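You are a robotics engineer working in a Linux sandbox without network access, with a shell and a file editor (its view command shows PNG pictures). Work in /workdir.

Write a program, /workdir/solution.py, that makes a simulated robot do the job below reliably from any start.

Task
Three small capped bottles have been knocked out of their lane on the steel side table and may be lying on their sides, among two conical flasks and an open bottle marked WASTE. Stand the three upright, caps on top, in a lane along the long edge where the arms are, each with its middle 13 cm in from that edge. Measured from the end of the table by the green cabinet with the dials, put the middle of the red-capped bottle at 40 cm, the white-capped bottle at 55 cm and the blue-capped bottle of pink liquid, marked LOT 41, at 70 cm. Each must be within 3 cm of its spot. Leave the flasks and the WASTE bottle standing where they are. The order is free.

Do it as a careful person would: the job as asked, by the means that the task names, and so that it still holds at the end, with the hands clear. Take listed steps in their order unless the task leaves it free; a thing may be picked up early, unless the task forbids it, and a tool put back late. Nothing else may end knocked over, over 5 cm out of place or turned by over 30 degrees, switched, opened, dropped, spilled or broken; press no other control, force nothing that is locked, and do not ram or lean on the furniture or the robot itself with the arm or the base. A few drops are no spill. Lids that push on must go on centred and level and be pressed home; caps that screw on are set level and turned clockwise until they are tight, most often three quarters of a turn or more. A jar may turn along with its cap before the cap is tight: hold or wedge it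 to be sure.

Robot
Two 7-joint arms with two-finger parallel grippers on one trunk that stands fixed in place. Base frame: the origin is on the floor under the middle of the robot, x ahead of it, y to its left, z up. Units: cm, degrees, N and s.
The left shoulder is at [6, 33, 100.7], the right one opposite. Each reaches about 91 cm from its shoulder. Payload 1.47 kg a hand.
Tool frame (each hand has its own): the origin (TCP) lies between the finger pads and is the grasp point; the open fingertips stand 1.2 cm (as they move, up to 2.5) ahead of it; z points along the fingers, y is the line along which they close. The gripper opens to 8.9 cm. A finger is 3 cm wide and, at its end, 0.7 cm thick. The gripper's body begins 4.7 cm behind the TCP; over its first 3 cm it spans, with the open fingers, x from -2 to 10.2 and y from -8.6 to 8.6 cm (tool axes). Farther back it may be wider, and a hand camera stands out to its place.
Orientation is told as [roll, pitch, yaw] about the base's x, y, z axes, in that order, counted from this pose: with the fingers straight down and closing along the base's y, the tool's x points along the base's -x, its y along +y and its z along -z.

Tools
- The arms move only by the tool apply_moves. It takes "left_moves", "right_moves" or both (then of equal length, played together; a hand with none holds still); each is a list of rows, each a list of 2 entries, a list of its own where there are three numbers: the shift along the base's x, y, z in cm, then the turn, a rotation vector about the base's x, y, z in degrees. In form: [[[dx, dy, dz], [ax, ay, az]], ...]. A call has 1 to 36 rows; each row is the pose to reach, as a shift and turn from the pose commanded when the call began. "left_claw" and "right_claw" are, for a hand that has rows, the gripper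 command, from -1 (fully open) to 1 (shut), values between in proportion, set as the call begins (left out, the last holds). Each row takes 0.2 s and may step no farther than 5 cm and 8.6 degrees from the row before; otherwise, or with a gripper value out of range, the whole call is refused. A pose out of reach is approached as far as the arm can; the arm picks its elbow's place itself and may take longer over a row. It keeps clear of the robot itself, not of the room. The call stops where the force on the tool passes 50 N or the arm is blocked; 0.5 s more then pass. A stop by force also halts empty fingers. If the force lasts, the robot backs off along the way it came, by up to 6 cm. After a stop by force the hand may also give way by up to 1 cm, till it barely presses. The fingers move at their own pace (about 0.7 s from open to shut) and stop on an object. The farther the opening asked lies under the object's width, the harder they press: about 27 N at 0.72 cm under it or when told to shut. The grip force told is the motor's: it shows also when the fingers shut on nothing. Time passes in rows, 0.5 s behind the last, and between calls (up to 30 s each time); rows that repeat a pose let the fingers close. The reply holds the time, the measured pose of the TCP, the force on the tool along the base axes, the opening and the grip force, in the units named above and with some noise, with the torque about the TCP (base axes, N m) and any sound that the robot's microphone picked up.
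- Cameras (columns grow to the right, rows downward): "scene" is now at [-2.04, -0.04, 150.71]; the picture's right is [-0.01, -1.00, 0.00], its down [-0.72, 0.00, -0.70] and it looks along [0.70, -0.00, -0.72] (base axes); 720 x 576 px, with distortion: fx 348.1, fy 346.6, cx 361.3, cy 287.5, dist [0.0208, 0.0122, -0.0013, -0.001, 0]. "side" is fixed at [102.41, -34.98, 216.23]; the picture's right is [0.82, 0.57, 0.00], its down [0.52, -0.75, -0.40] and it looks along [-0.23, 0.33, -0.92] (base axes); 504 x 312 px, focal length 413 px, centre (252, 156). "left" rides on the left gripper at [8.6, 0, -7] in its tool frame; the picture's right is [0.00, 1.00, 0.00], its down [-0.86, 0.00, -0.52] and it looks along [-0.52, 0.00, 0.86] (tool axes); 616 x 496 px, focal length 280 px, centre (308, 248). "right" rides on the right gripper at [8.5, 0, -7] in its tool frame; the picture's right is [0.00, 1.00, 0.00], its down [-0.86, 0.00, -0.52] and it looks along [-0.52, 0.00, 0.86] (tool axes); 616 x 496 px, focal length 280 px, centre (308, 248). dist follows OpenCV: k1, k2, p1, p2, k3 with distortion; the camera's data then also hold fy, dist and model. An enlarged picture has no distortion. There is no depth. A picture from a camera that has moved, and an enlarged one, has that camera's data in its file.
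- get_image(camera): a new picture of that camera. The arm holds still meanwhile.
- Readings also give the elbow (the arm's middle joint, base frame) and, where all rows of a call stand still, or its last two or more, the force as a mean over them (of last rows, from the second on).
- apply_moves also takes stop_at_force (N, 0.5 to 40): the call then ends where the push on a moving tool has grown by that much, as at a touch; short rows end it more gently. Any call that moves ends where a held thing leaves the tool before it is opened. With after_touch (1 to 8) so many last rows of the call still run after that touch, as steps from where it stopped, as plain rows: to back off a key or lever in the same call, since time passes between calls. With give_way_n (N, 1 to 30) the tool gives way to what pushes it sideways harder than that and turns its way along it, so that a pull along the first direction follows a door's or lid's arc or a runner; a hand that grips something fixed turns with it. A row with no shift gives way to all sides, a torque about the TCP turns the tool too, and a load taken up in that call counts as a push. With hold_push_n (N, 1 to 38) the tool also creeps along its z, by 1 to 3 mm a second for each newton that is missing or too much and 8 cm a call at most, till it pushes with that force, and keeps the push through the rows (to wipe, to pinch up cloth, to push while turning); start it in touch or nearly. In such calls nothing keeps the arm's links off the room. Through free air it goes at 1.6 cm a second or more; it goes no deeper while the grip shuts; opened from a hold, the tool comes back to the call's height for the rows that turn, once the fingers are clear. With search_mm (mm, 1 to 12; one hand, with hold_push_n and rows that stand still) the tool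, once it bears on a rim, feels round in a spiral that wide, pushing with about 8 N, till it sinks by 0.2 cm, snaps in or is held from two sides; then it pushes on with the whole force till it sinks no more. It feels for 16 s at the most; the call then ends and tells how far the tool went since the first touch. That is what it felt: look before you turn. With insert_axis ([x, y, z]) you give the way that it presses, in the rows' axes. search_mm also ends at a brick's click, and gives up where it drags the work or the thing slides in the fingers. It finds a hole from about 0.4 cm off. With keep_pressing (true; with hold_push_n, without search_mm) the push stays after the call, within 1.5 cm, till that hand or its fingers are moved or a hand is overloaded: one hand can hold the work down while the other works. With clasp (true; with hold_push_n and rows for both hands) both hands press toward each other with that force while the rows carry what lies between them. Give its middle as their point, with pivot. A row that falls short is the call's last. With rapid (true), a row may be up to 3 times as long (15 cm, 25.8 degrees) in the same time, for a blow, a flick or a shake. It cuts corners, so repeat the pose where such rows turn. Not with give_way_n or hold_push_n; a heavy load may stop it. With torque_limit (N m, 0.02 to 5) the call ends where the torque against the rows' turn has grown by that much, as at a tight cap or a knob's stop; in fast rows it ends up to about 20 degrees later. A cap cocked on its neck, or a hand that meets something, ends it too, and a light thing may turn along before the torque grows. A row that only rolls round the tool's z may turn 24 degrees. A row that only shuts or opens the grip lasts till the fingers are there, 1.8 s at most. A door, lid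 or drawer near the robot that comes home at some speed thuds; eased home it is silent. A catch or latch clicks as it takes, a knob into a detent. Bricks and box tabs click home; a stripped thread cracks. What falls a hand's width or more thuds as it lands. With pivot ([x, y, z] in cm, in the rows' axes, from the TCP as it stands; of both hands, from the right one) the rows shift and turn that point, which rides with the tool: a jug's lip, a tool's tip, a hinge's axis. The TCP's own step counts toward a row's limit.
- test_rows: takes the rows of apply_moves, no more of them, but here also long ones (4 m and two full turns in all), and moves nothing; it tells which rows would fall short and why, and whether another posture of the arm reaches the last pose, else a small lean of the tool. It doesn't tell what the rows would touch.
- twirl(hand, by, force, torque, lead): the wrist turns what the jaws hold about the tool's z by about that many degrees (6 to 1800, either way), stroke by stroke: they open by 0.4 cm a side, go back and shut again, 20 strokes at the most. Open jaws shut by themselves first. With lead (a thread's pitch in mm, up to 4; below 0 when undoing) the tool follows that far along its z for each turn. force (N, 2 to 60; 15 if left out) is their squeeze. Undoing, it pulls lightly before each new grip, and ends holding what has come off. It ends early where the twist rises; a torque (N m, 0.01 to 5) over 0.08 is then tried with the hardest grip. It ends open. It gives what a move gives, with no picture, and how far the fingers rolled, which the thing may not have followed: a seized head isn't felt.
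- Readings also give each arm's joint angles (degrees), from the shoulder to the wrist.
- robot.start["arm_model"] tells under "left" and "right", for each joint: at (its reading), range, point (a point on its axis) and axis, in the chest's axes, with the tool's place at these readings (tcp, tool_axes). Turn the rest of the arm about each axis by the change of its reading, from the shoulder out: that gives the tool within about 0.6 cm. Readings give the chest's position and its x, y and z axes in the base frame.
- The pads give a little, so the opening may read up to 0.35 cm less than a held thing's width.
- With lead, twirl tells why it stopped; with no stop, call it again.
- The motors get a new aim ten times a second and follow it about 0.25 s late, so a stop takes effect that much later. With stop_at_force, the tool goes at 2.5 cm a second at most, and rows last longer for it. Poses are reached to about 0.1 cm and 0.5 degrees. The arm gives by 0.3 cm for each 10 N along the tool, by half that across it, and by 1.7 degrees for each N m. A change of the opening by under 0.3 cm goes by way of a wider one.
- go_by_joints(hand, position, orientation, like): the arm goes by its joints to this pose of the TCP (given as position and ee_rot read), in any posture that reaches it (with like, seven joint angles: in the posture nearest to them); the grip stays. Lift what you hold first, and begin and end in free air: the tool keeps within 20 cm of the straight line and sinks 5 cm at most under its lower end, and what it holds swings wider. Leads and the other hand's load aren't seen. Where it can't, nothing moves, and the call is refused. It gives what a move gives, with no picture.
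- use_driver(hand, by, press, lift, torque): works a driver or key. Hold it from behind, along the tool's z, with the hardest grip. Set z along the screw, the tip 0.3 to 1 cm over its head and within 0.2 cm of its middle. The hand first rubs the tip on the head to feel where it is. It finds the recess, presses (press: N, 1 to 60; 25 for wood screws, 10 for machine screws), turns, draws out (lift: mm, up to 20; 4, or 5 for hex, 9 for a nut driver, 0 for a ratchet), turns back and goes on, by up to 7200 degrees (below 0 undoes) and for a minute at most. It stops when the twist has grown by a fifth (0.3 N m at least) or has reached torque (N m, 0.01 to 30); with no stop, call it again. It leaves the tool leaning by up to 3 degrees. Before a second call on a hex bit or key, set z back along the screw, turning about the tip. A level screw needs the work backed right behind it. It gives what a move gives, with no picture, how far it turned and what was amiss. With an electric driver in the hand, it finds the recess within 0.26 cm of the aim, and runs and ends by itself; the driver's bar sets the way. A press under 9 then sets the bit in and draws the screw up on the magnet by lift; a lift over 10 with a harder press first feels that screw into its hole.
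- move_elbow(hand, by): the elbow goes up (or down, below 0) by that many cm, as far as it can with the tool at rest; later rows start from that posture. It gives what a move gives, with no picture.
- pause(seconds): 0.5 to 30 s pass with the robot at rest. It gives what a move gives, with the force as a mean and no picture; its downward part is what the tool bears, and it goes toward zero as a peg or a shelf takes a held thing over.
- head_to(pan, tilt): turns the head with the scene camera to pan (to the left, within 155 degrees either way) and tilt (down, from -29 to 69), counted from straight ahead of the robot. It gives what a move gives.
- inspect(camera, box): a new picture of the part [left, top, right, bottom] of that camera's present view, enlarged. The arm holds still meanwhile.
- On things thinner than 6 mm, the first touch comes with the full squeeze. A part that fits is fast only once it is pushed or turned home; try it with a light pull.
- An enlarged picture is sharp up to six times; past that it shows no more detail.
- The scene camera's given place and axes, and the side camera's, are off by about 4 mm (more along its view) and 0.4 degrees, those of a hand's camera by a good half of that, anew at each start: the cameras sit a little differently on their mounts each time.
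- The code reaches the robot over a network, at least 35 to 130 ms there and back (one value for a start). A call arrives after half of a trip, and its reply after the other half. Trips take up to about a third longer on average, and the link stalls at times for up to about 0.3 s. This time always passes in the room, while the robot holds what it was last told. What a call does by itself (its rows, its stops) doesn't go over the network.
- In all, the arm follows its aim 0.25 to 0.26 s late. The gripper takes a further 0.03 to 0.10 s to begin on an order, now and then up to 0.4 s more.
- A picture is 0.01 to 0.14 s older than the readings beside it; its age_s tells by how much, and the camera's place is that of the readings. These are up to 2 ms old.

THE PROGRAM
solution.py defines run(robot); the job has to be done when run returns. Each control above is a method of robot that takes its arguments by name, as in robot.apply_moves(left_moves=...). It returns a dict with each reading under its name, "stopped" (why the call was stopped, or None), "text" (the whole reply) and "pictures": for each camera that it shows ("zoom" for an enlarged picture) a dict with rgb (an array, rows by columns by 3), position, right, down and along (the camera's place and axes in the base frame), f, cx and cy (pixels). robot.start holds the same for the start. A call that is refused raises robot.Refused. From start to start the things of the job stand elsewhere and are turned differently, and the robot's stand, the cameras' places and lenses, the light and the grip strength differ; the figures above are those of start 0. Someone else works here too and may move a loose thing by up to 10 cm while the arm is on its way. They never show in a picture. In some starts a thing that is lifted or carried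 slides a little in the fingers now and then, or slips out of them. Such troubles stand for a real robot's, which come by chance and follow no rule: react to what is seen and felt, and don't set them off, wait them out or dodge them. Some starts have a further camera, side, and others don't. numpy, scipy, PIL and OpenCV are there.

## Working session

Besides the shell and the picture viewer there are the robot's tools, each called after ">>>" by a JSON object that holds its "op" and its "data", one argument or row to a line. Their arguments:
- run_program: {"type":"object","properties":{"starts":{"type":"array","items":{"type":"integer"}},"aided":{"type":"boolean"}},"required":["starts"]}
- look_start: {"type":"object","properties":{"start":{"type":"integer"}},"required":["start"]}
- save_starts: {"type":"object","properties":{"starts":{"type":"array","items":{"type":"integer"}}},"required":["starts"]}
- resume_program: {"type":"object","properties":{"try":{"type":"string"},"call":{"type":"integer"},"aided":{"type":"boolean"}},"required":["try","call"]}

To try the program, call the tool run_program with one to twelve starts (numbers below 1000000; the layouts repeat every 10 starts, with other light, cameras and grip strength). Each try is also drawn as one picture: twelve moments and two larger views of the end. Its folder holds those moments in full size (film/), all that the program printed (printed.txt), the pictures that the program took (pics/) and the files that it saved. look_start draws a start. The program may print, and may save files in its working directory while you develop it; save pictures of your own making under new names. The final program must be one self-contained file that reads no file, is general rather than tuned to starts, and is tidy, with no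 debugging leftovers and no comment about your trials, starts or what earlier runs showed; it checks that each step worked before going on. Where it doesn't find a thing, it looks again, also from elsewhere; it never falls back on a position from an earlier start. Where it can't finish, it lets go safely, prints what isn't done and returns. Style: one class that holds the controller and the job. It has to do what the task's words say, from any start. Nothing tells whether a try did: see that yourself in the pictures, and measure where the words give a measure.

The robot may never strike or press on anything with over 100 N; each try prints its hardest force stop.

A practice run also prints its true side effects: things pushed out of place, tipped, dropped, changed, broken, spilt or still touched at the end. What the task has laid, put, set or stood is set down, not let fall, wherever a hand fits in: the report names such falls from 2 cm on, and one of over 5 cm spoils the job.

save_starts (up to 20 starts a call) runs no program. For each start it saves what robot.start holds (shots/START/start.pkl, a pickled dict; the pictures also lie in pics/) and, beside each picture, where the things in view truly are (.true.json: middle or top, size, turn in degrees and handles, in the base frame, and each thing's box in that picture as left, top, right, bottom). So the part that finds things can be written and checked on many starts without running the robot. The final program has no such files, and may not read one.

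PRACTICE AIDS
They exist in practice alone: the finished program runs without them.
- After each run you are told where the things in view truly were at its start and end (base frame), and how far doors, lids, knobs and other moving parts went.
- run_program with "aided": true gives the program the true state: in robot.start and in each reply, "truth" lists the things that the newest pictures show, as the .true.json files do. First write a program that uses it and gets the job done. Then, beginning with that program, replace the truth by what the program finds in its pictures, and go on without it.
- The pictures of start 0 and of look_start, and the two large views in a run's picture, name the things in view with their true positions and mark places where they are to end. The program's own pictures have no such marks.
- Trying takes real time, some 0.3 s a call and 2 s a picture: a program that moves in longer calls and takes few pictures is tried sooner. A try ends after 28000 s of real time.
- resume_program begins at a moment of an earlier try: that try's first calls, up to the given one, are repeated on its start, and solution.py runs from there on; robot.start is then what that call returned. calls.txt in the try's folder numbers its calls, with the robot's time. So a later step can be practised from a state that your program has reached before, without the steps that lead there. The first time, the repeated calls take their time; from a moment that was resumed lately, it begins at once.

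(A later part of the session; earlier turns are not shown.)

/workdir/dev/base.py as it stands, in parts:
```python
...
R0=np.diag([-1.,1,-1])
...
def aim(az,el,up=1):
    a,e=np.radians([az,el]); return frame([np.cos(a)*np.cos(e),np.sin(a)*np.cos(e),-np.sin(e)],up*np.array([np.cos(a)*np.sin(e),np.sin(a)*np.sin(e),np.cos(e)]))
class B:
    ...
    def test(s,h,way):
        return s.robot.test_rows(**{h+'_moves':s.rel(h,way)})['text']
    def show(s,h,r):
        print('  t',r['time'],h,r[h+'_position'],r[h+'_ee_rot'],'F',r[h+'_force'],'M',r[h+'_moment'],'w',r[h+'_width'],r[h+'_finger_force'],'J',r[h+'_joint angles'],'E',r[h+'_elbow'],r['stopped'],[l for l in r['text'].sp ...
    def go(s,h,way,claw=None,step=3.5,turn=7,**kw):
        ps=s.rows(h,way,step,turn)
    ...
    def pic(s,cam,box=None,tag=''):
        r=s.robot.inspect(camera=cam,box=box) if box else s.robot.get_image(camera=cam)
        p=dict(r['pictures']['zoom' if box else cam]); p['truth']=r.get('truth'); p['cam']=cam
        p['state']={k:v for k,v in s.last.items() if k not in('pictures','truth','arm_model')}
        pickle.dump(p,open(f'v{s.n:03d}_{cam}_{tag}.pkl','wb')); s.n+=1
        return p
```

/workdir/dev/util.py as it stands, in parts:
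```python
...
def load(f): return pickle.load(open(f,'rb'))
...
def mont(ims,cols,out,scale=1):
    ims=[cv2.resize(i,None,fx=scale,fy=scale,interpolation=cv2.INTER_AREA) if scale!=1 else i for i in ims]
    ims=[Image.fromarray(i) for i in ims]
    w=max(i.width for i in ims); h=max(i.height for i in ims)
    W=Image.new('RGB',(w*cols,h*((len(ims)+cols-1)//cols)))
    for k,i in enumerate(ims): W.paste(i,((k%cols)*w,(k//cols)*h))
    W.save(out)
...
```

View /workdir/runs/004_start0/film.png

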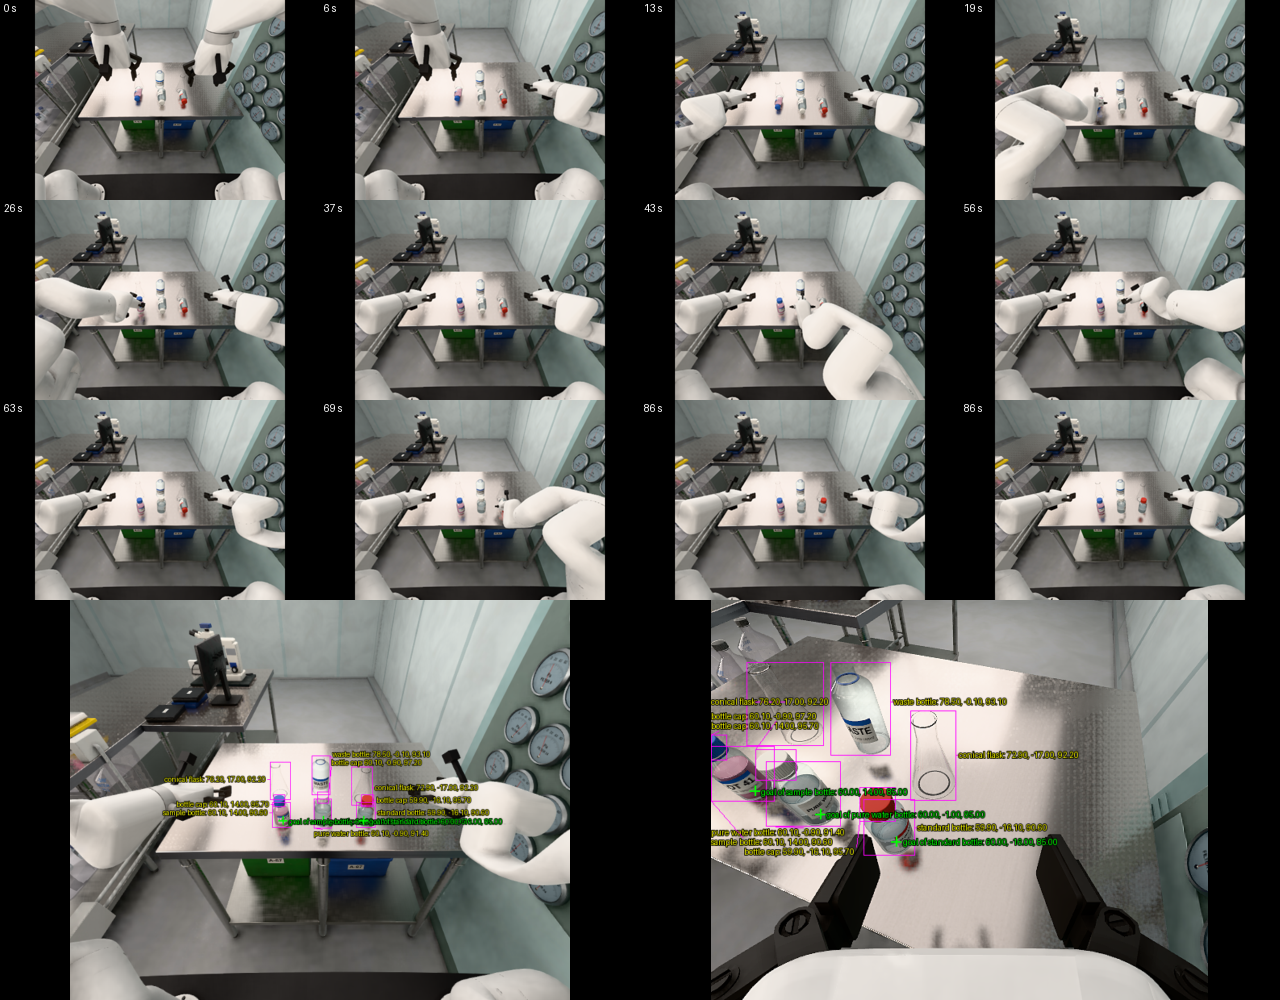

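```bash
cd /workdir; python3 - <<'EOF'
s=open('dev/base.py').read()
s=s.replace("""[l for l in r['text'].split('\\n') if not l.startswith(('left','right','time','chest','head'))])""","""[l for l in r['text'].split('\\n') if not l.startswith(('left_','right_','time','chest','head','stopped')) and 'joints allow' not in l])""")
open('dev/base.py','w').write(s)
EOF
cp dev/base.py solution.py; cat >> solution.py <<'EOF'
Z=np.array([0,0,1.])
def unit(v): return v/np.linalg.norm(v)
def ang(a,b,ax): return np.degrees(np.arctan2(np.cross(a,b)@ax,a@b-(a@ax)*(b@ax)))
def posture(h,p,R):
    sg=1 if h=='left' else -1; S=np.array([6,33*sg,100.7]); z=R[:,2]; Q=p-24.7*z; W=Q
    for i in range(8):
        d=min(np.linalg.norm(W-S),64.8); e=unit(W-S); hz=unit(e*[1,1,0]); el=np.arcsin(e[2])
        be=np.arccos((d*d+35.1**2-29.8**2)/(2*d*35.1)); al=np.arccos((d*d-35.1**2+29.8**2)/(2*d*29.8))
        fe=el-be-np.radians(12.75); f=hz*np.cos(fe)+Z*np.sin(fe)
        o=-unit(f-z*(f@z)); W=Q+7.6*o
    return np.round([-sg*np.degrees(np.arctan2(hz[1],hz[0])),90-np.degrees(el+al)-10.2,0,np.degrees(al+be)+22.9,sg*ang(-Z,z,f)*-1,np.degrees(np.arccos(f@z)),-sg*ang(-o,R[:,0],z)],1).tolist()
def run(robot):
    b=B(robot)
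    home={}
    def gj(h,p,R):
        like=posture(h,p,R)
        if like[6]>160: like[6]=-174
        print('like',like)
        try:
            r=robot.go_by_joints(hand=h,position=list(map(float,p)),orientation=Rot.from_matrix(R@R0.T).as_euler('xyz',degrees=True).tolist(),like=like)
            b.cmd[h]=(p,R); b.last=r; b.show(h,r)
        except robot.Refused as e:
            print('REFUSED',e); b.go(h,[(p,R)])
    for h,sg in(('right',-1),('left',1)):
        home[h]=(np.array([50,sg*28,113.]),aim(-sg*45,22))
        gj(h,*home[h])
    robot.head_to(pan=0,tilt=42)
    def survey():
        p=b.pic('scene',[190,190,530,400],'survey'); b.pic('left',tag='survey'); b.pic('right',tag='survey')
        return p['truth']
    b.pic('scene',tag='table')
    T=survey(); top=[t for t in T if t['name']=='side table top'][0]['top']
    names=['standard bottle','pure water bottle','sample bottle']
    goal={n:np.array([top[0]-38+13,top[1]-56+40+15*i,85.]) for i,n in enumerate(names)}
    get=lambda T,n:[t for t in T if t['name']==n][0]
    if get(T,names[1])['centre'][1]<goal[names[1]][1]: names=names[::-1]
    for n in names:
        t=get(T,n); print(n,t)
        c=np.array(t['centre']); L=t['size'][2]; r=t['size'][0]/2
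        h='right' if c[1]<0 else 'left'; sg=1 if h=='left' else -1
        R=aim(0,65,-1); s=L/2+0.2
        g=c+np.array([L/2-s,0,0])-0.6*R[:,2]
        gj(h,g-24*R[:,2],R)
        way=[(g-11*R[:,2],R)]
        print(b.test(h,way+[(g,R)]))
        b.go(h,way)
        t2=get(b.pic(h,tag='pre')['truth'],n); print('   now',t2,'MOVED' if np.linalg.norm(t2['centre']-c)>.3 else '')
        c=np.array(t2['centre']); g=c+np.array([L/2-s,0,0])-0.6*R[:,2]
        b.go(h,[(g-9*R[:,2],R),(g,R)],step=1.5,stop_at_force=10)
        t2=get(b.pic(h,tag='at')['truth'],n); print('   now',t2,'MOVED' if np.linalg.norm(t2['centre']-c)>.3 else '')
        b.go(h,[(g,R)]*2,claw=1)
        G=goal[n]; az=np.degrees(np.arctan2(G[1]-sg*33,G[0]-6))-sg*25
        R1=aim(az,25,1)
        base_t=R.T@(c+[L/2,0,0]-g); u_t=R.T@[-1,0,0]
        rv=Rot.from_matrix(R1@R.T).as_rotvec()
        p1=G-R1@base_t
        way=[(g+[-1,0,1.2],R)]
        pa=np.array([min(g[0]-2,p1[0]+3),g[1],0])
        for k in np.linspace(0,1,22):
            Rk=Rot.from_rotvec(rv*k).as_matrix()@R; p=pa+(p1-pa)*k
            uz=(Rk@u_t)[2]; low=(Rk@base_t)[2]-r*np.sqrt(max(0,1-uz*uz)); p[2]=85+1.2-low
            way.append((p,Rk))
        print(b.test(h,way),posture(h,*way[0]),posture(h,*way[-1]))
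        ok=b.go(h,way,step=2,turn=8.5)
        T=b.pic('scene',[190,190,530,400],'held')['truth']; b.pic('left',tag='held'); b.pic('right',tag='held'); print('   held',[t for t in T if t['name']==n])
        if ok:
            b.go(h,[(p1-1.0*Z,R1)],step=0.3,stop_at_force=4)
            print('   expected z',p1[2])
        b.go(h,[b.cmd[h]]*2,claw=-1)
        p,Rk=b.cmd[h]
        b.go(h,[(p-8*Rk[:,2]+1*Z,Rk)],step=2)
        b.pic(h,tag='after')
        q=p-8*Rk[:,2]; q[2]=111
        b.go(h,[(q,Rk)])
        gj(h,*home[h])
        T=survey(); print('   END',get(T,n),G)
    print(' '*2500)
EOF
```

```text
(no output)
```

>>> {"op": "run_program", "data": {
  "starts": [5,4,1,2],
  "aided": true
}}

```text
start 5: the program ran to its end; ended at 81 s after 70 calls; force stops 0; side effects: none; picture: runs/005_start5/film.png
truly, at the start (base frame, cm): pure water bottle middle [75.3, -14.0, 88.1], turned 91.0 degrees; side table top top [90.0, 5.0, 85.0], turned -180.0 degrees; sample bottle middle [78.8, 3.8, 87.7], turned 88.0 degrees; standard bottle middle [75.5, -30.2, 87.8], turned 90.0 degrees
truly, at the end (base frame, cm): pure water bottle middle [65.1, 4.1, 91.4], turned 19.0 degrees; side table top top [90.0, 5.0, 85.0], turned -180.0 degrees; sample bottle middle [65.0, 19.0, 90.6], turned -54.0 degrees; standard bottle middle [65.0, -10.9, 90.6], turned 30.0 degrees; bottle cap middle [65.0, 19.0, 95.7], turned -54.0 degrees; bottle cap middle [65.0, -10.9, 95.7], turned 30.0 degrees; bottle cap middle [65.1, 4.1, 97.2], turned 19.0 degrees; conical flask middle [85.3, -29.6, 92.2], turned 180.0 degrees

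start 4: the program ran to its end; ended at 81 s after 70 calls; force stops 0; side effects: none; picture: runs/005_start4/film.png
truly, at the start (base frame, cm): pure water bottle middle [70.3, -13.8, 88.1], turned 91.0 degrees; side table top top [85.0, 0.0, 85.0], turned 180.0 degrees; sample bottle middle [73.8, 2.1, 87.7], turned 88.0 degrees; standard bottle middle [70.5, -31.8, 87.8], turned 90.0 degrees
truly, at the end (base frame, cm): pure water bottle middle [60.1, -0.9, 91.4], turned 51.0 degrees; side table top top [85.0, 0.0, 85.0], turned 180.0 degrees; sample bottle middle [60.2, 13.9, 90.6], turned -59.0 degrees; standard bottle middle [60.1, -16.1, 90.6], turned 27.0 degrees; bottle cap middle [60.1, -16.1, 95.7], turned 27.0 degrees; bottle cap middle [60.1, -0.9, 97.2], turned 51.0 degrees; bottle cap middle [60.2, 13.9, 95.7], turned -59.0 degrees; conical flask middle [80.3, -31.2, 92.2], turned 180.0 degrees; waste bottle middle [85.9, -14.3, 93.1], turned -88.0 degrees; conical flask middle [83.6, 2.8, 92.2], turned 180.0 degrees

start 1: the program ran to its end; ended at 84 s after 70 calls; force stops 0; side effects: none; picture: runs/005_start1/film.png
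truly, at the start (base frame, cm): pure water bottle middle [70.3, 11.6, 88.1], turned 91.0 degrees; side table top top [85.0, 5.0, 85.0], turned 180.0 degrees; sample bottle middle [73.8, 28.6, 87.8], turned 90.0 degrees; standard bottle middle [70.5, -4.8, 87.8], turned 90.0 degrees
truly, at the end (base frame, cm): pure water bottle middle [60.2, 3.7, 91.4], turned -90.0 degrees; side table top top [85.0, 5.0, 85.0], turned 180.0 degrees; sample bottle middle [60.0, 18.9, 90.6], turned -69.0 degrees; standard bottle middle [59.9, -11.0, 90.6], turned 32.0 degrees; bottle cap middle [60.0, 18.9, 95.7], turned -69.0 degrees; bottle cap middle [59.9, -11.0, 95.7], turned 32.0 degrees; bottle cap middle [60.2, 3.7, 97.2], turned -90.0 degrees; conical flask middle [83.6, 29.8, 92.2], turned -180.0 degrees; waste bottle middle [85.9, 12.7, 93.1], turned -88.0 degrees; conical flask middle [80.3, -4.2, 92.2], turned 180.0 degrees

start 2: the program ran to its end; ended at 79 s after 70 calls; force stops 0; side effects: none; picture: runs/005_start2/film.png
truly, at the start (base frame, cm): pure water bottle middle [63.5, -1.5, 88.1], turned 91.0 degrees; side table top top [85.0, 0.0, 85.0], turned 180.0 degrees; sample bottle middle [67.0, 16.5, 87.8], turned 90.0 degrees; standard bottle middle [63.7, -17.6, 87.8], turned 90.0 degrees; bottle cap middle [58.7, -17.6, 87.8], turned 90.0 degrees; bottle cap middle [57.7, -1.5, 88.1], turned 91.0 degrees; bottle cap middle [62.0, 16.5, 87.8], turned 90.0 degrees
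truly, at the end (base frame, cm): pure water bottle middle [60.0, -1.0, 91.4], turned 16.0 degrees; side table top top [85.0, 0.0, 85.0], turned 180.0 degrees; sample bottle middle [60.1, 13.9, 90.6], turned -59.0 degrees; standard bottle middle [60.1, -15.9, 90.6], turned 27.0 degrees; bottle cap middle [60.1, -15.9, 95.7], turned 27.0 degrees; bottle cap middle [60.1, 13.9, 95.7], turned -59.0 degrees; bottle cap middle [60.0, -1.0, 97.2], turned 16.0 degrees; conical flask middle [73.5, -17.0, 92.2], turned 180.0 degrees; conical flask middle [76.8, 17.0, 92.2], turned 180.0 degrees
```

```bash
cd /workdir; grep -v -E "now|END|^ *$|'name'" runs/005_start5/printed.txt | sed -E 's/ F \[[^]]*\] M \[[^]]*\]//; s/stopped in row.*/TOUCH/' | cut -c1-190; echo; grep -h -E "MOVED|REFUSED|short|held" runs/005_start*/printed.txt | cut -c1-170; grep -h -E "^  t" runs/005*/printed.txt | grep -v "None \[\]" | grep -v "as much as" | cut -c1-400
```

```text
like [-13.6, -32.3, 0.0, 142.9, 77.1, 54.3, -100.2]
  t 2.3 right [49.99, -27.99, 113.01] [-0.7, 68.0, -135.7] w 8.87 0.1 J [-14.2, -32.3, 0.4, 142.8, 77.2, 54.7, -99.9] E [-5.0, -30.43, 128.47] None []
like [-13.6, -32.3, 0.0, 142.9, 77.1, 54.3, -100.2]
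  t 4.6 left [50.02, 28.03, 112.98] [-0.3, 67.9, 134.7] w 8.89 0.0 J [-14.3, -32.3, 0.6, 142.9, 77.2, 54.5, -100.2] E [-4.83, 30.33, 128.08] None []
like [28.7, 26.0, 0.0, 68.6, -13.1, 63.7, -147.7]
  t 8.4 left [68.26, 3.81, 110.03] [0.3, -25.1, -0.3] w 8.89 0.2 J [28.0, 26.2, 1.0, 68.3, -13.9, 63.9, -147.6] E [21.62, 24.57, 124.72] None []
every row is in reach
  t 9.9 left [73.64, 3.75, 98.16] [0.2, -25.0, -0.2] w 8.89 0.1 J [25.4, 38.1, 1.1, 69.0, -14.9, 51.1, -146.8] E [25.89, 23.28, 120.37] None []
  t 15.0 left [78.36, 3.78, 88.25] [0.2, -25.1, -0.2] w 8.89 0.1 J [23.5, 54.1, 1.3, 58.0, -15.6, 45.8, -147.3] E [30.49, 22.13, 113.79] None []
  t 16.4 left [78.35, 3.79, 88.24] [0.2, -25.1, -0.1] w 5.41 27.8 J [23.5, 54.1, 1.3, 58.1, -15.6, 45.7, -147.3] E [30.49, 22.13, 113.79] None []
every row is in reach [24.5, 50.5, 0.0, 62.2, -14.3, 45.1, -147.4] [7.2, 12.6, 0.0, 125.1, 121.7, 33.4, -140.8]
  t 22.4 left [64.59, 19.42, 92.34] [-0.5, 65.0, 141.1] w 5.41 28.3 J [-13.2, 13.6, 21.5, 124.3, 121.3, 29.7, -144.1] E [17.71, 33.77, 127.76] None []
   expected z 91.10357095704443
  t 25.9 left [64.58, 19.34, 91.12] [-0.7, 65.1, 140.9] w 8.86 0.0 J [-12.8, 15.2, 21.0, 124.3, 123.1, 30.5, -146.7] E [18.72, 33.77, 127.82] None []
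  t 27.4 left [58.75, 23.88, 95.38] [0.1, 64.7, 141.8] w 8.86 0.0 J [-17.2, -1.7, 18.6, 137.8, 112.9, 36.4, -134.8] E [10.26, 32.76, 130.13] None []
  t 29.0 left [58.86, 23.92, 111.02] [0.1, 64.7, 141.8] w 8.86 0.1 J [-16.9, -17.1, 16.9, 131.6, 85.9, 37.3, -98.8] E [2.79, 30.33, 130.29] None []
like [-13.6, -32.3, 0.0, 142.9, 77.1, 54.3, -100.2]
  t 30.1 left [49.99, 28.0, 113.04] [-0.5, 68.1, 134.8] w 8.86 0.0 J [-14.4, -32.6, 0.7, 143.1, 77.7, 54.3, -100.4] E [-5.01, 30.23, 128.26] None []
like [20.6, 9.0, 0.0, 92.0, -10.4, 55.8, -155.3]
  t 32.7 right [64.72, -13.96, 110.38] [-0.2, -24.8, 0.1] w 8.87 0.1 J [21.3, 9.3, -0.7, 91.7, -10.3, 56.2, -155.4] E [15.41, -29.59, 128.65] None []
every row is in reach
  t 34.9 right [70.3, -14.01, 98.72] [0.0, -25.0, -0.1] w 8.87 0.0 J [19.0, 22.1, -0.8, 93.3, -11.2, 41.2, -154.7] E [21.11, -27.87, 125.97] None []
  t 39.9 right [74.87, -13.99, 88.75] [0.0, -25.0, -0.1] w 8.87 0.1 J [17.2, 37.0, -0.7, 87.1, -12.4, 32.5, -154.0] E [26.9, -26.5, 120.94] None []
  t 42.1 right [74.88, -13.98, 88.78] [0.0, -25.1, -0.1] w 6.12 28.3 J [17.2, 36.9, -0.7, 87.1, -12.4, 32.5, -154.0] E [26.94, -26.87, 120.78] None []
every row is in reach [16.9, 34.1, 0.0, 89.7, -13.1, 32.8, -153.5] [27.8, 26.0, 0.0, 105.1, 114.6, 29.2, -131.0]
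  t 47.9 right [64.73, 3.61, 93.1] [0.6, 64.8, -122.3] w 6.12 27.7 J [4.1, 29.4, 29.0, 103.2, 111.1, 18.8, -137.6] E [24.36, -29.21, 124.23] None []
   expected z 91.85357095704443
  t 51.4 right [64.72, 3.51, 91.86] [-0.2, 65.1, -123.0] w 8.89 0.0 J [4.2, 30.6, 28.2, 103.3, 113.1, 20.0, -140.1] E [24.5, -29.09, 123.55] None []
  t 52.9 right [60.73, -2.54, 96.17] [-0.3, 65.1, -123.1] w 8.89 0.0 J [-3.2, 14.4, 28.5, 118.7, 108.7, 27.3, -132.4] E [17.81, -31.0, 127.79] None []
  t 54.5 right [60.85, -2.49, 110.93] [-0.1, 65.0, -123.0] w 8.89 0.0 J [-3.5, 1.1, 27.6, 114.3, 82.8, 29.7, -97.6] E [11.42, -30.8, 129.97] None []
like [-13.6, -32.3, 0.0, 142.9, 77.1, 54.3, -100.2]
  t 56.0 right [50.01, -28.02, 112.99] [0.1, 68.0, -135.2] w 8.89 0.0 J [-14.4, -32.5, 0.8, 143.0, 77.5, 54.3, -100.1] E [-5.01, -30.04, 128.19] None []
like [3.1, 2.5, 0.0, 101.0, -1.7, 51.5, -176.1]
  t 58.5 right [64.95, -30.1, 110.08] [0.2, -25.1, 0.1] w 8.89 0.0 J [-8.8, 2.7, 12.2, 101.0, -2.2, 51.4, -175.8] E [12.33, -33.03, 129.72] None []
every row is in reach
  t 59.9 right [70.46, -30.08, 98.26] [-0.2, -25.1, 0.1] w 8.89 0.0 J [-10.9, 17.4, 15.3, 102.1, -9.9, 36.4, -170.6] E [19.75, -34.1, 127.12] None []
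  t 65.1 right [75.01, -30.15, 88.35] [-0.2, -25.1, 0.1] w 8.89 0.0 J [-8.1, 33.0, 12.3, 95.7, -15.6, 27.6, -167.0] E [26.24, -34.76, 122.44] None []
  t 66.5 right [75.02, -30.17, 88.32] [-0.2, -25.3, 0.1] w 5.42 27.6 J [-8.1, 32.9, 12.2, 95.9, -15.7, 27.2, -166.9] E [26.24, -34.76, 122.44] None []
every row is in reach [2.5, 29.5, 0.0, 98.4, -2.3, 27.1, -175.7] [14.8, 16.2, 0.0, 120.1, 120.6, 32.4, -139.1]
  t 72.5 right [64.72, -11.4, 92.37] [-0.4, 65.1, -134.8] w 5.42 27.8 J [-22.3, 21.5, 40.8, 117.9, 119.6, 22.2, -147.5] E [20.41, -35.25, 126.84] None []
   expected z 91.10357095704443
  t 75.9 right [64.63, -11.42, 91.17] [-0.3, 65.1, -134.7] w 8.86 0.1 J [-21.4, 22.7, 39.5, 118.0, 121.4, 23.1, -150.3] E [21.03, -35.5, 125.97] None []
  t 77.4 right [59.56, -16.64, 95.54] [-0.2, 65.0, -134.7] w 8.86 0.1 J [-30.2, 3.3, 40.0, 132.7, 112.4, 33.7, -135.3] E [12.51, -32.93, 129.73] None []
  t 79.0 right [59.63, -16.77, 111.1] [-0.3, 64.9, -134.8] w 8.86 0.1 J [-29.9, -14.6, 35.4, 127.1, 89.1, 40.4, -99.4] E [4.84, -28.8, 130.15] None []
like [-13.6, -32.3, 0.0, 142.9, 77.1, 54.3, -100.2]
  t 80.7 right [50.01, -27.98, 113.03] [-0.4, 67.9, -135.3] w 8.86 0.1 J [-14.2, -32.3, 0.5, 142.8, 77.1, 54.6, -99.9] E [-4.79, -30.3, 128.41] None []

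   held [{'name': 'standard bottle', 'centre': [60.0, -11.0, 91.7], 'size': [5.6, 5.6, 11.3], 'yaw': 32.0, 'tilt': 1, 'foot_top_z': [86.0, 97.4]}]
   held [{'name': 'pure water bottle', 'centre': [60.2, 3.8, 92.6], 'size': [6.2, 6.2, 12.8], 'yaw': -89.0, 'tilt': 0, 'foot_top_z': [86.2, 99.0]}]
   held [{'name': 'sample bottle', 'centre': [60.0, 18.9, 91.9], 'size': [5.6, 5.6, 11.3], 'yaw': -69.0, 'tilt': 0, 'foot_top_z': [86.2, 97.5]}]
   held [{'name': 'sample bottle', 'centre': [60.1, 13.9, 92.0], 'size': [5.6, 5.6, 11.3], 'yaw': -59.0, 'tilt': 1, 'foot_top_z': [86.3, 97.7]}]
   held [{'name': 'pure water bottle', 'centre': [60.0, -1.0, 92.6], 'size': [6.2, 6.2, 12.8], 'yaw': 16.0, 'tilt': 0, 'foot_top_z': [86.2, 99.0]}]
   held [{'name': 'standard bottle', 'centre': [60.1, -16.0, 91.8], 'size': [5.6, 5.6, 11.3], 'yaw': 27.0, 'tilt': 1, 'foot_top_z': [86.1, 97.5]}]
   held [{'name': 'sample bottle', 'centre': [60.2, 13.8, 91.9], 'size': [5.6, 5.6, 11.3], 'yaw': -59.0, 'tilt': 1, 'foot_top_z': [86.2, 97.6]}]
   held [{'name': 'pure water bottle', 'centre': [60.0, -0.9, 92.4], 'size': [6.2, 6.2, 12.8], 'yaw': 52.0, 'tilt': 1, 'foot_top_z': [86.0, 98.9]}]
   held [{'name': 'standard bottle', 'centre': [60.0, -16.0, 92.0], 'size': [5.6, 5.6, 11.3], 'yaw': 27.0, 'tilt': 0, 'foot_top_z': [86.3, 97.6]}]
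   held [{'name': 'sample bottle', 'centre': [65.0, 19.1, 91.9], 'size': [5.6, 5.6, 11.3], 'yaw': -54.0, 'tilt': 0, 'foot_top_z': [86.2, 97.5]}]
   held [{'name': 'pure water bottle', 'centre': [65.1, 4.2, 92.7], 'size': [6.2, 6.2, 12.8], 'yaw': 19.0, 'tilt': 1, 'foot_top_z': [86.2, 99.1]}]
   held [{'name': 'standard bottle', 'centre': [65.1, -10.9, 91.9], 'size': [5.6, 5.6, 11.3], 'yaw': 30.0, 'tilt': 0, 'foot_top_z': [86.2, 97.5]}]
  t 78.2 right [56.72, -18.96, 93.59] [0.0, 65.1, -137.7] F [0.1, 0.1, -0.5] M [-0.01, -0.01, 0.01] w 8.83 0.2 J [104.1, -63.4, -85.7, 148.9, 32.9, -26.6, -93.9] E [17.23, -56.84, 114.19] stopped in row 5 (right hand): the arm was blocked (forearm on something outside); the commanded pose is now the measured one ['the right forearm leant on something, up to 19 N', 'stops so far: 1']
  t 79.2 right [56.74, -18.98, 93.99] [0.0, 65.2, -137.6] F [0.1, -0.6, -0.3] M [0.0, -0.02, -0.03] w 8.83 0.0 J [103.7, -62.7, -85.1, 148.9, 33.3, -26.0, -93.5] E [17.1, -56.81, 114.38] stopped in row 2 (right hand): the arm was blocked; the commanded pose is now the measured one ['the right forearm leant on something, up to 15 N', 'stops so far: 2']
  t 81.1 right [56.76, -17.8, 94.77] [-0.9, 65.7, -138.1] F [-0.1, -0.3, 0.3] M [0.0, -0.02, 0.04] w 8.83 0.0 J [105.3, -62.5, -84.4, 148.5, 33.3, -26.9, -92.1] E [17.85, -56.19, 114.74] stopped (right hand): the arm was blocked; the commanded pose is now the measured one ['the right forearm leant on something, up to 28 N', 'stops so far: 3']
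```

```bash
cd /workdir; f=$(grep -l leant runs/005*/printed.txt); echo $f; grep -v -E "now|END|^ *$|'name'" $f | sed -E 's/ F \[[^]]*\] M \[[^]]*\]//; s/stopped in row.*/STOP/' | cut -c1-190 | tail -17; for s in 1 2; do echo; grep -A1 -E "reach \[" runs/005_start$s/printed.txt | sed -E 's/ F \[[^]]*\] M \[[^]]*\]//'| cut -c1-190; done
python3 - <<'EOF'
import sys; sys.path.insert(0,'dev')
from util import *
fs=sorted(glob.glob('runs/005_start4/v*.pkl'))[1:10]
mont([load(f)['rgb'] for f in fs],3,'/tmp/a.png',0.85)
EOF
```

```text
runs/005_start4/printed.txt
   expected z 91.85357095704443
  t 51.7 right [59.65, -1.4, 91.86] [0.4, 65.2, -124.1] w 8.84 0.0 J [4.7, 17.8, 22.0, 119.6, 121.5, 27.9, -144.7] E [19.75, -29.86, 127.12] None []
  t 53.3 right [55.53, -7.63, 96.36] [0.5, 65.2, -124.1] w 8.84 0.0 J [-0.5, 0.9, 20.1, 133.6, 112.0, 34.8, -133.6] E [11.46, -31.36, 129.88] None []
  t 55.0 right [55.72, -7.49, 111.13] [0.3, 65.0, -124.2] w 8.84 0.0 J [-0.7, -12.8, 19.0, 127.5, 86.5, 35.6, -99.4] E [4.24, -31.44, 130.62] None []
like [-13.6, -32.3, 0.0, 142.9, 77.1, 54.3, -100.2]
  t 56.2 right [50.02, -27.97, 112.98] [-0.3, 68.2, -135.6] w 8.84 0.0 J [-14.2, -32.5, 0.6, 143.1, 77.8, 54.3, -100.2] E [-4.99, -30.1, 128.3] None []
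like [1.5, -7.3, 0.0, 111.9, -0.8, 50.3, -178.1]
  t 58.9 right [59.94, -31.77, 110.1] [-0.1, -25.0, 0.0] w 8.84 0.1 J [23.0, -7.7, -20.1, 111.8, -4.8, 50.5, -175.3] E [7.67, -33.92, 130.67] None []
every row is in reach
  t 60.8 right [65.44, -31.42, 98.65] [0.0, -25.0, 0.2] w 8.84 0.0 J [119.6, -17.2, -113.6, 113.1, -27.6, 37.2, -159.8] E [15.47, -40.04, 128.0] None []
  t 65.9 right [70.09, -31.75, 88.33] [-0.1, -25.1, 0.1] w 8.84 0.0 J [138.0, -34.0, -132.1, 106.6, -47.8, 30.8, -147.1] E [22.85, -43.01, 122.87] None []
  t 67.4 right [70.07, -31.76, 88.23] [-0.1, -25.3, 0.1] w 5.38 28.3 J [138.0, -34.0, -132.2, 106.7, -48.1, 30.4, -146.9] E [22.85, -43.01, 122.87] None []
every row is in reach [1.1, 20.8, 0.0, 111.9, -1.3, 22.3, -177.8] [10.4, 6.2, 0.0, 133.3, 122.9, 34.9, -143.1]
  t 73.3 right [59.67, -16.31, 92.46] [-0.1, 65.1, -137.8] w 5.38 27.8 J [114.2, -65.8, -90.2, 142.1, 32.4, -29.6, -95.1] E [22.0, -55.1, 112.74] None []
   expected z 91.10357095704443
  t 76.8 right [59.69, -16.4, 91.11] [0.0, 65.2, -137.6] w 8.83 0.1 J [114.9, -68.1, -92.2, 142.2, 30.0, -30.6, -95.6] E [22.24, -55.34, 111.68] None []
like [-13.6, -32.3, 0.0, 142.9, 77.1, 54.3, -100.2]

every row is in reach [26.2, 32.5, 0.0, 92.1, -19.4, 34.1, -139.7] [15.5, 8.9, 0.0, 129.9, 122.5, 34.3, -142.2]
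  t 24.1 right [59.65, -11.39, 92.22] [-0.4, 65.0, -133.1] w 5.39 27.6 J [-3.8, 9.7, 20.0, 129.3, 122.1, 31.9, -144.0] E [15.99, -32.02, 128.89] None []
--
every row is in reach [20.2, 26.9, 0.0, 101.0, -17.2, 29.6, -146.4] [22.4, 12.7, 0.0, 123.7, 120.4, 32.6, -139.0]
  t 50.3 left [59.71, 4.44, 92.98] [-0.1, 64.8, 126.7] w 6.12 27.8 J [2.0, 13.9, 21.7, 122.8, 119.9, 28.5, -142.0] E [17.71, 30.82, 128.02] None []
--
every row is in reach [4.0, 26.6, 0.0, 102.9, -3.9, 25.6, -172.8] [7.3, 4.9, 0.0, 135.0, 123.0, 35.2, -143.4]
  t 75.4 left [59.58, 19.28, 92.36] [0.0, 64.9, 140.4] w 5.57 28.7 J [-17.5, 5.4, 25.4, 134.6, 122.8, 33.2, -144.6] E [13.58, 33.16, 129.3] None []

every row is in reach [16.3, 19.1, 0.0, 113.6, -16.9, 24.1, -149.6] [12.5, 7.2, 0.0, 132.1, 122.8, 34.7, -142.8]
  t 22.4 left [59.63, 14.33, 92.31] [0.0, 64.8, 135.5] w 5.42 27.7 J [-1.2, 7.5, 14.2, 131.7, 122.5, 33.0, -143.6] E [15.1, 31.64, 129.18] None []
--
every row is in reach [31.9, 24.2, 0.0, 103.9, -24.5, 32.6, -129.6] [25.1, 15.0, 0.0, 120.5, 119.7, 32.0, -137.9]
  t 46.7 right [59.71, -1.42, 92.95] [0.2, 64.9, -123.9] w 6.04 28.1 J [4.0, 16.6, 22.8, 119.5, 118.7, 27.3, -141.5] E [18.67, -30.17, 127.43] None []
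--
every row is in reach [15.9, 13.4, 0.0, 121.8, -18.3, 21.7, -148.4] [10.4, 6.2, 0.0, 133.3, 122.9, 34.9, -143.1]
  t 71.2 right [59.66, -16.47, 92.28] [-0.1, 64.9, -137.6] w 5.4 28.0 J [-1.3, 6.5, 11.9, 133.0, 122.5, 33.9, -143.7] E [14.57, -32.17, 129.44] None []
```

View /tmp/a.png

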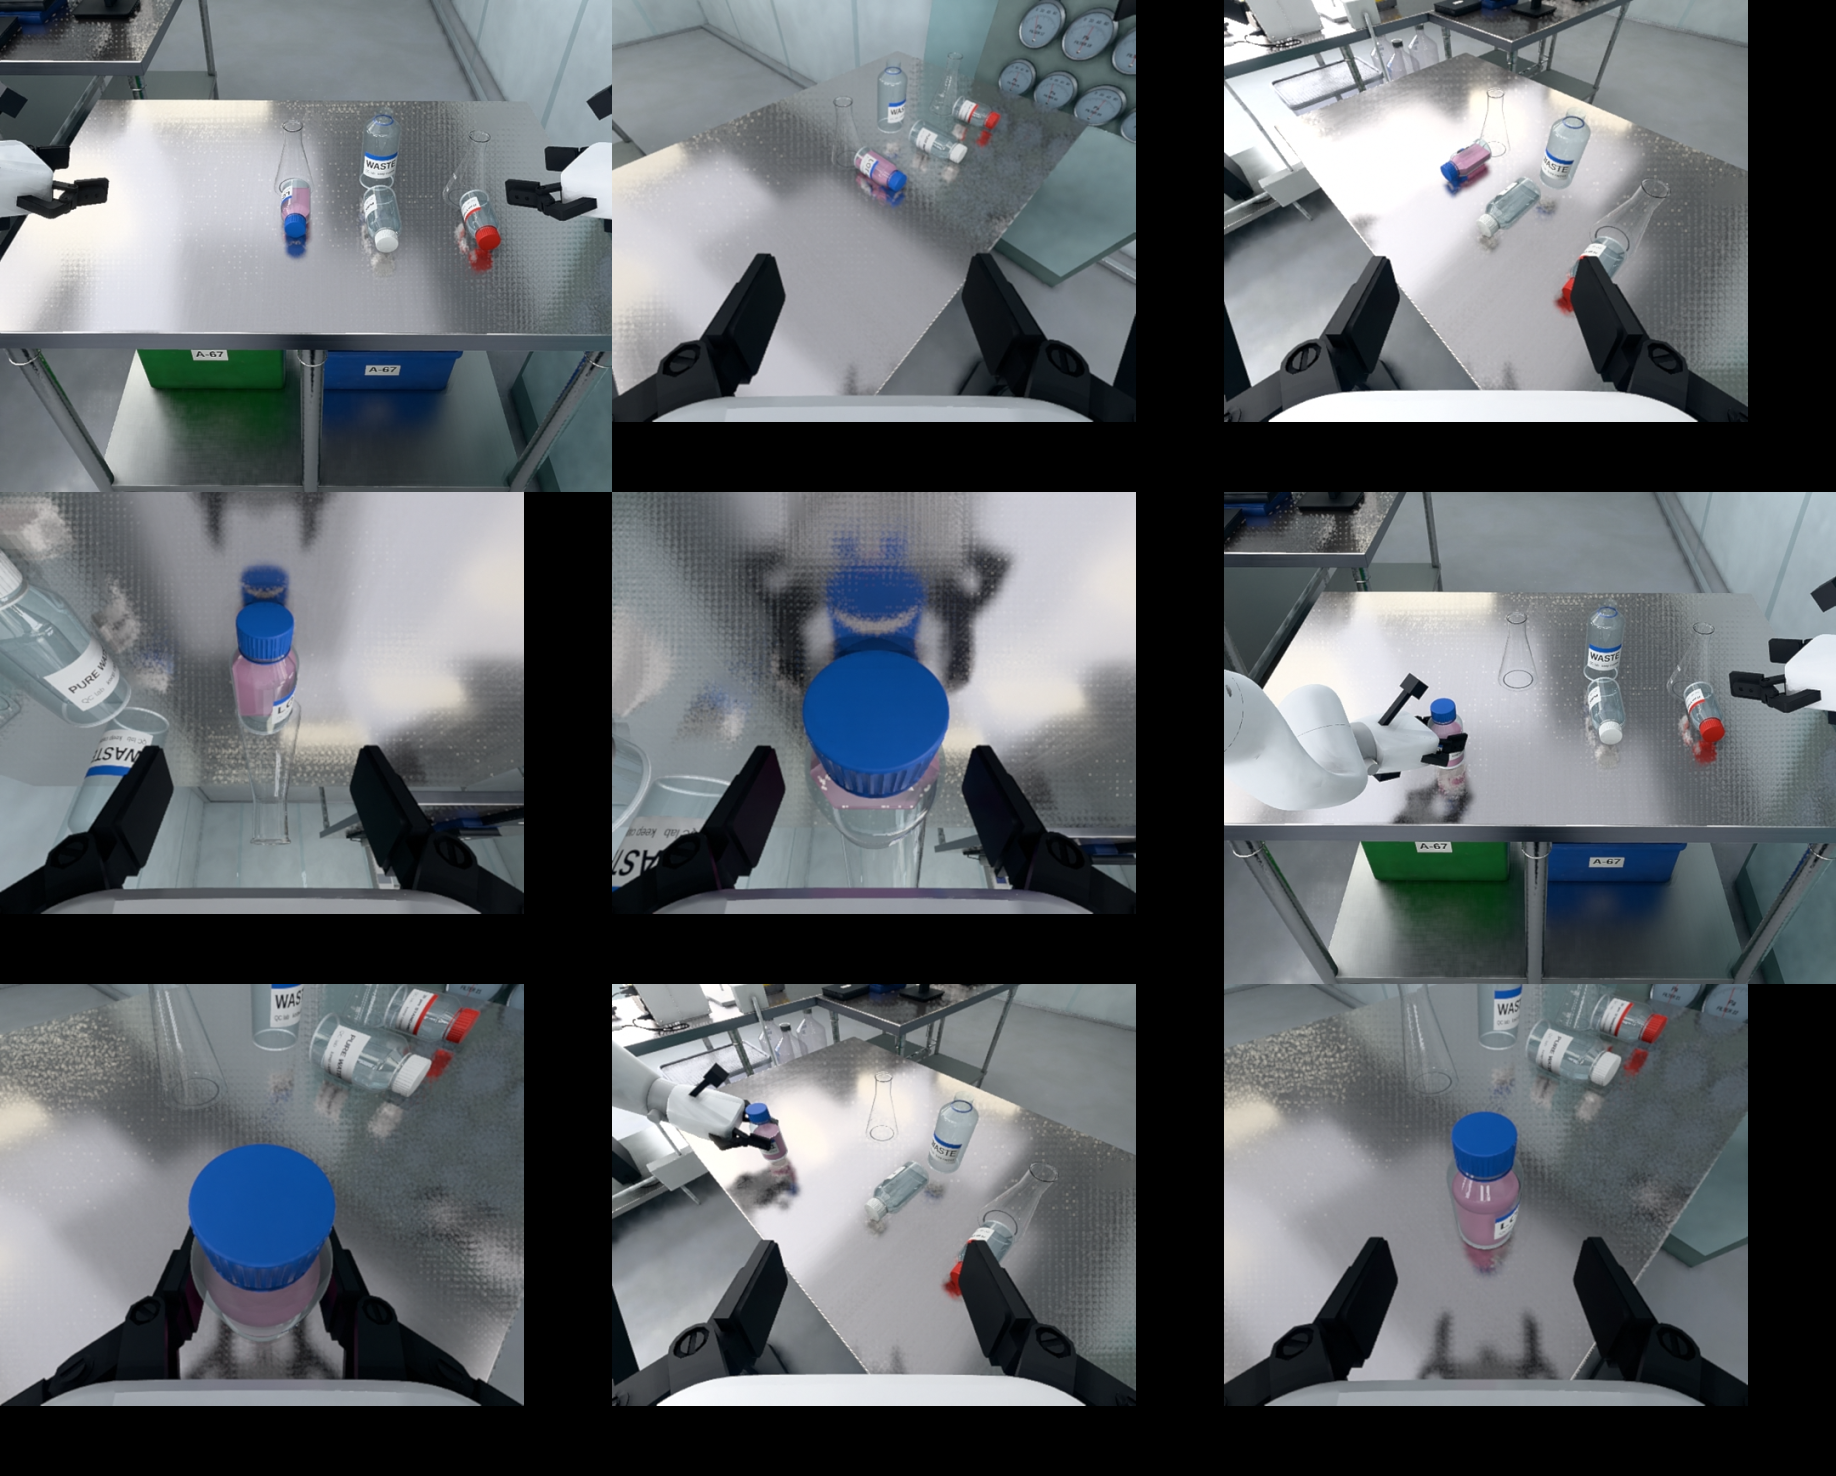

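>>> {"op": "save_starts", "data": {
  "starts": [20,21,22,23,24,25,26,27,28,29,30,31,32,33,34,35,36,37,38,39]
}}

```text
shots/20: start.pkl, pics/000_scene.true.json, pics/000_right.true.json, pics/000_left.true.json, pics/000_side.true.json
shots/21: start.pkl, pics/000_scene.true.json, pics/000_right.true.json, pics/000_left.true.json, pics/000_side.true.json
shots/22: start.pkl, pics/000_scene.true.json, pics/000_right.true.json, pics/000_left.true.json, pics/000_side.true.json
shots/23: start.pkl, pics/000_scene.true.json, pics/000_right.true.json, pics/000_left.true.json, pics/000_side.true.json
shots/24: start.pkl, pics/000_scene.true.json, pics/000_right.true.json, pics/000_left.true.json, pics/000_side.true.json
shots/25: start.pkl, pics/000_scene.true.json, pics/000_right.true.json, pics/000_left.true.json, pics/000_side.true.json
shots/26: start.pkl, pics/000_scene.true.json, pics/000_right.true.json, pics/000_left.true.json, pics/000_side.true.json
shots/27: start.pkl, pics/000_scene.true.json, pics/000_right.true.json, pics/000_left.true.json, pics/000_side.true.json
shots/28: start.pkl, pics/000_scene.true.json, pics/000_right.true.json, pics/000_left.true.json, pics/000_side.true.json
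shots/29: start.pkl, pics/000_scene.true.json, pics/000_right.true.json, pics/000_left.true.json, pics/000_side.true.json
shots/30: start.pkl, pics/000_scene.true.json, pics/000_right.true.json, pics/000_left.true.json, pics/000_side.true.json
shots/31: start.pkl, pics/000_scene.true.json, pics/000_right.true.json, pics/000_left.true.json, pics/000_side.true.json
shots/32: start.pkl, pics/000_scene.true.json, pics/000_right.true.json, pics/000_left.true.json, pics/000_side.true.json
shots/33: start.pkl, pics/000_scene.true.json, pics/000_right.true.json, pics/000_left.true.json, pics/000_side.true.json
shots/34: start.pkl, pics/000_scene.true.json, pics/000_right.true.json, pics/000_left.true.json, pics/000_side.true.json
shots/35: start.pkl, pics/000_scene.true.json, pics/000_right.true.json, pics/000_left.true.json, pics/000_side.true.json
shots/36: start.pkl, pics/000_scene.true.json, pics/000_right.true.json, pics/000_left.true.json, pics/000_side.true.json
shots/37: start.pkl, pics/000_scene.true.json, pics/000_right.true.json, pics/000_left.true.json, pics/000_side.true.json
shots/38: start.pkl, pics/000_scene.true.json, pics/000_right.true.json, pics/000_left.true.json, pics/000_side.true.json
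shots/39: start.pkl, pics/000_scene.true.json, pics/000_right.true.json, pics/000_left.true.json, pics/000_side.true.json
```

>>> {"op": "save_starts", "data": {
  "starts": [1040,2041,3042,4043,5044,6045,7046,8047,9048,10049,100050,200051,300052,400053,500054,600055,700056,800057,900058,999959]
}}

```text
shots/1040: start.pkl, pics/000_scene.true.json, pics/000_right.true.json, pics/000_left.true.json, pics/000_side.true.json
shots/2041: start.pkl, pics/000_scene.true.json, pics/000_right.true.json, pics/000_left.true.json, pics/000_side.true.json
shots/3042: start.pkl, pics/000_scene.true.json, pics/000_right.true.json, pics/000_left.true.json, pics/000_side.true.json
shots/4043: start.pkl, pics/000_scene.true.json, pics/000_right.true.json, pics/000_left.true.json, pics/000_side.true.json
shots/5044: start.pkl, pics/000_scene.true.json, pics/000_right.true.json, pics/000_left.true.json, pics/000_side.true.json
shots/6045: start.pkl, pics/000_scene.true.json, pics/000_right.true.json, pics/000_left.true.json, pics/000_side.true.json
shots/7046: start.pkl, pics/000_scene.true.json, pics/000_right.true.json, pics/000_left.true.json, pics/000_side.true.json
shots/8047: start.pkl, pics/000_scene.true.json, pics/000_right.true.json, pics/000_left.true.json, pics/000_side.true.json
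shots/9048: start.pkl, pics/000_scene.true.json, pics/000_right.true.json, pics/000_left.true.json, pics/000_side.true.json
shots/10049: start.pkl, pics/000_scene.true.json, pics/000_right.true.json, pics/000_left.true.json, pics/000_side.true.json
shots/100050: start.pkl, pics/000_scene.true.json, pics/000_right.true.json, pics/000_left.true.json, pics/000_side.true.json
shots/200051: start.pkl, pics/000_scene.true.json, pics/000_right.true.json, pics/000_left.true.json, pics/000_side.true.json
shots/300052: start.pkl, pics/000_scene.true.json, pics/000_right.true.json, pics/000_left.true.json, pics/000_side.true.json
shots/400053: start.pkl, pics/000_scene.true.json, pics/000_right.true.json, pics/000_left.true.json, pics/000_side.true.json
shots/500054: start.pkl, pics/000_scene.true.json, pics/000_right.true.json, pics/000_left.true.json, pics/000_side.true.json
shots/600055: start.pkl, pics/000_scene.true.json, pics/000_right.true.json, pics/000_left.true.json, pics/000_side.true.json
shots/700056: start.pkl, pics/000_scene.true.json, pics/000_right.true.json, pics/000_left.true.json, pics/000_side.true.json
shots/800057: start.pkl, pics/000_scene.true.json, pics/000_right.true.json, pics/000_left.true.json, pics/000_side.true.json
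shots/900058: start.pkl, pics/000_scene.true.json, pics/000_right.true.json, pics/000_left.true.json, pics/000_side.true.json
shots/999959: start.pkl, pics/000_scene.true.json, pics/000_right.true.json, pics/000_left.true.json, pics/000_side.true.json
```

```bash
cd /workdir; python3 - <<'EOF'
import json,pickle,glob,os
for s in sorted(map(int,os.listdir('shots')))[20:]:
    d=pickle.load(open(f'shots/{s}/start.pkl','rb'))
    t={x['name']:x.get('centre',x.get('top')) for x in json.load(open(f'shots/{s}/pics/000_scene.true.json'))['things']}
    P=d['pictures']
    if s>30: print(s,t.get('side table top'),t.get('pure water bottle'),'side' in P,[(round(P[c]['f']),'dist' in P[c],P[c]['rgb'].shape[1]) for c in('scene','left','right')],P['scene'].get('model'),P['scene']['position'].round())
EOF
```

```text
31 [85.0, 5.0, 85.0] [70.3, 11.6, 88.1] True [(322, True, 720), (280, False, 616), (280, False, 616)] radial [ -1.   0. 152.]
32 [85.0, 0.0, 85.0] [63.5, -1.5, 88.1] True [(263, True, 720), (280, False, 616), (280, False, 616)] radial [ -2.  -0. 151.]
33 [85.0, 0.0, 85.0] [66.9, -1.2, 88.1] True [(262, True, 720), (280, False, 616), (280, False, 616)] radial [ -2.   0. 150.]
34 [85.0, 0.0, 85.0] [70.3, -13.8, 88.1] True [(335, True, 720), (280, False, 616), (280, False, 616)] radial [ -1.  -0. 153.]
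35 [90.0, 5.0, 85.0] [75.3, -14.0, 88.1] True [(370, True, 720), (280, False, 616), (280, False, 616)] radial [ -2.   0. 151.]
36 [85.0, -5.0, 85.0] [70.3, -12.2, 88.1] True [(367, True, 720), (280, False, 616), (280, False, 616)] radial [ -1.  -1. 153.]
37 [90.0, 5.0, 85.0] [75.3, -8.7, 88.1] True [(338, True, 720), (280, False, 616), (280, False, 616)] radial [ -2.   1. 151.]
38 [85.0, 0.0, 85.0] [70.3, -9.7, 88.1] True [(302, True, 720), (280, False, 616), (280, False, 616)] radial [ -1.  -0. 153.]
39 [90.0, 0.0, 85.0] [75.3, -5.3, 88.1] True [(342, True, 720), (280, False, 616), (280, False, 616)] radial [ -2.   0. 151.]
1040 [85.0, 0.0, 85.0] [62.9, -1.6, 88.1] True [(287, True, 720), (280, False, 616), (280, False, 616)] radial [ -1.  -0. 152.]
2041 [85.0, 5.0, 85.0] [70.3, 11.6, 88.1] True [(318, True, 720), (280, False, 616), (280, False, 616)] radial [ -1.   1. 152.]
3042 [85.0, 0.0, 85.0] [63.5, -1.5, 88.1] True [(325, True, 720), (280, False, 616), (280, False, 616)] radial [ -2.   0. 152.]
4043 [85.0, 0.0, 85.0] [66.9, -1.2, 88.1] True [(268, True, 720), (280, False, 616), (280, False, 616)] radial [ -1.  -0. 152.]
5044 [85.0, 0.0, 85.0] [70.3, -13.8, 88.1] True [(368, True, 720), (280, False, 616), (280, False, 616)] radial [ -1.   0. 153.]
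6045 [90.0, 5.0, 85.0] [75.3, -14.0, 88.1] True [(367, True, 720), (280, False, 616), (280, False, 616)] radial [ -2.   0. 151.]
7046 [85.0, -5.0, 85.0] [70.3, -12.2, 88.1] True [(349, True, 720), (280, False, 616), (280, False, 616)] radial [ -1.  -0. 152.]
8047 [90.0, 5.0, 85.0] [75.3, -8.8, 88.1] True [(280, True, 720), (280, False, 616), (280, False, 616)] radial [ -1.   1. 153.]
9048 [85.0, 0.0, 85.0] [70.3, -9.7, 88.1] True [(322, True, 720), (280, False, 616), (280, False, 616)] radial [ -1.  -0. 152.]
10049 [90.0, 0.0, 85.0] [75.3, -5.3, 88.1] True [(342, True, 720), (280, False, 616), (280, False, 616)] radial [ -1.  -0. 153.]
100050 [85.0, 0.0, 85.0] [62.9, -1.5, 88.1] True [(270, True, 720), (280, False, 616), (280, False, 616)] radial [ -1.   1. 152.]
200051 [85.0, 5.0, 85.0] [70.3, 11.6, 88.1] True [(370, True, 720), (280, False, 616), (280, False, 616)] radial [ -1.   0. 152.]
300052 [85.0, 0.0, 85.0] [63.5, -1.5, 88.1] True [(332, True, 720), (280, False, 616), (280, False, 616)] radial [ -1.   0. 152.]
400053 [85.0, 0.0, 85.0] [66.9, -1.2, 88.1] True [(337, True, 720), (280, False, 616), (280, False, 616)] radial [ -2.  -0. 151.]
500054 [85.0, 0.0, 85.0] [70.3, -13.8, 88.1] True [(312, True, 720), (280, False, 616), (280, False, 616)] radial [ -1.   0. 153.]
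600055 [90.0, 5.0, 85.0] [75.3, -14.0, 88.1] True [(352, True, 720), (280, False, 616), (280, False, 616)] radial [ -2.   0. 152.]
700056 [85.0, -5.0, 85.0] [70.3, -12.2, 88.1] True [(314, True, 720), (280, False, 616), (280, False, 616)] radial [ -2.  -1. 151.]
800057 [90.0, 5.0, 85.0] [75.3, -8.8, 88.1] True [(318, True, 720), (280, False, 616), (280, False, 616)] radial [ -1.   0. 153.]
900058 [85.0, 0.0, 85.0] [70.3, -9.7, 88.1] True [(261, True, 720), (280, False, 616), (280, False, 616)] radial [ -1.   1. 153.]
999959 [90.0, 0.0, 85.0] [75.3, -5.3, 88.1] True [(262, True, 720), (280, False, 616), (280, False, 616)] radial [ -1.  -1. 152.]
```

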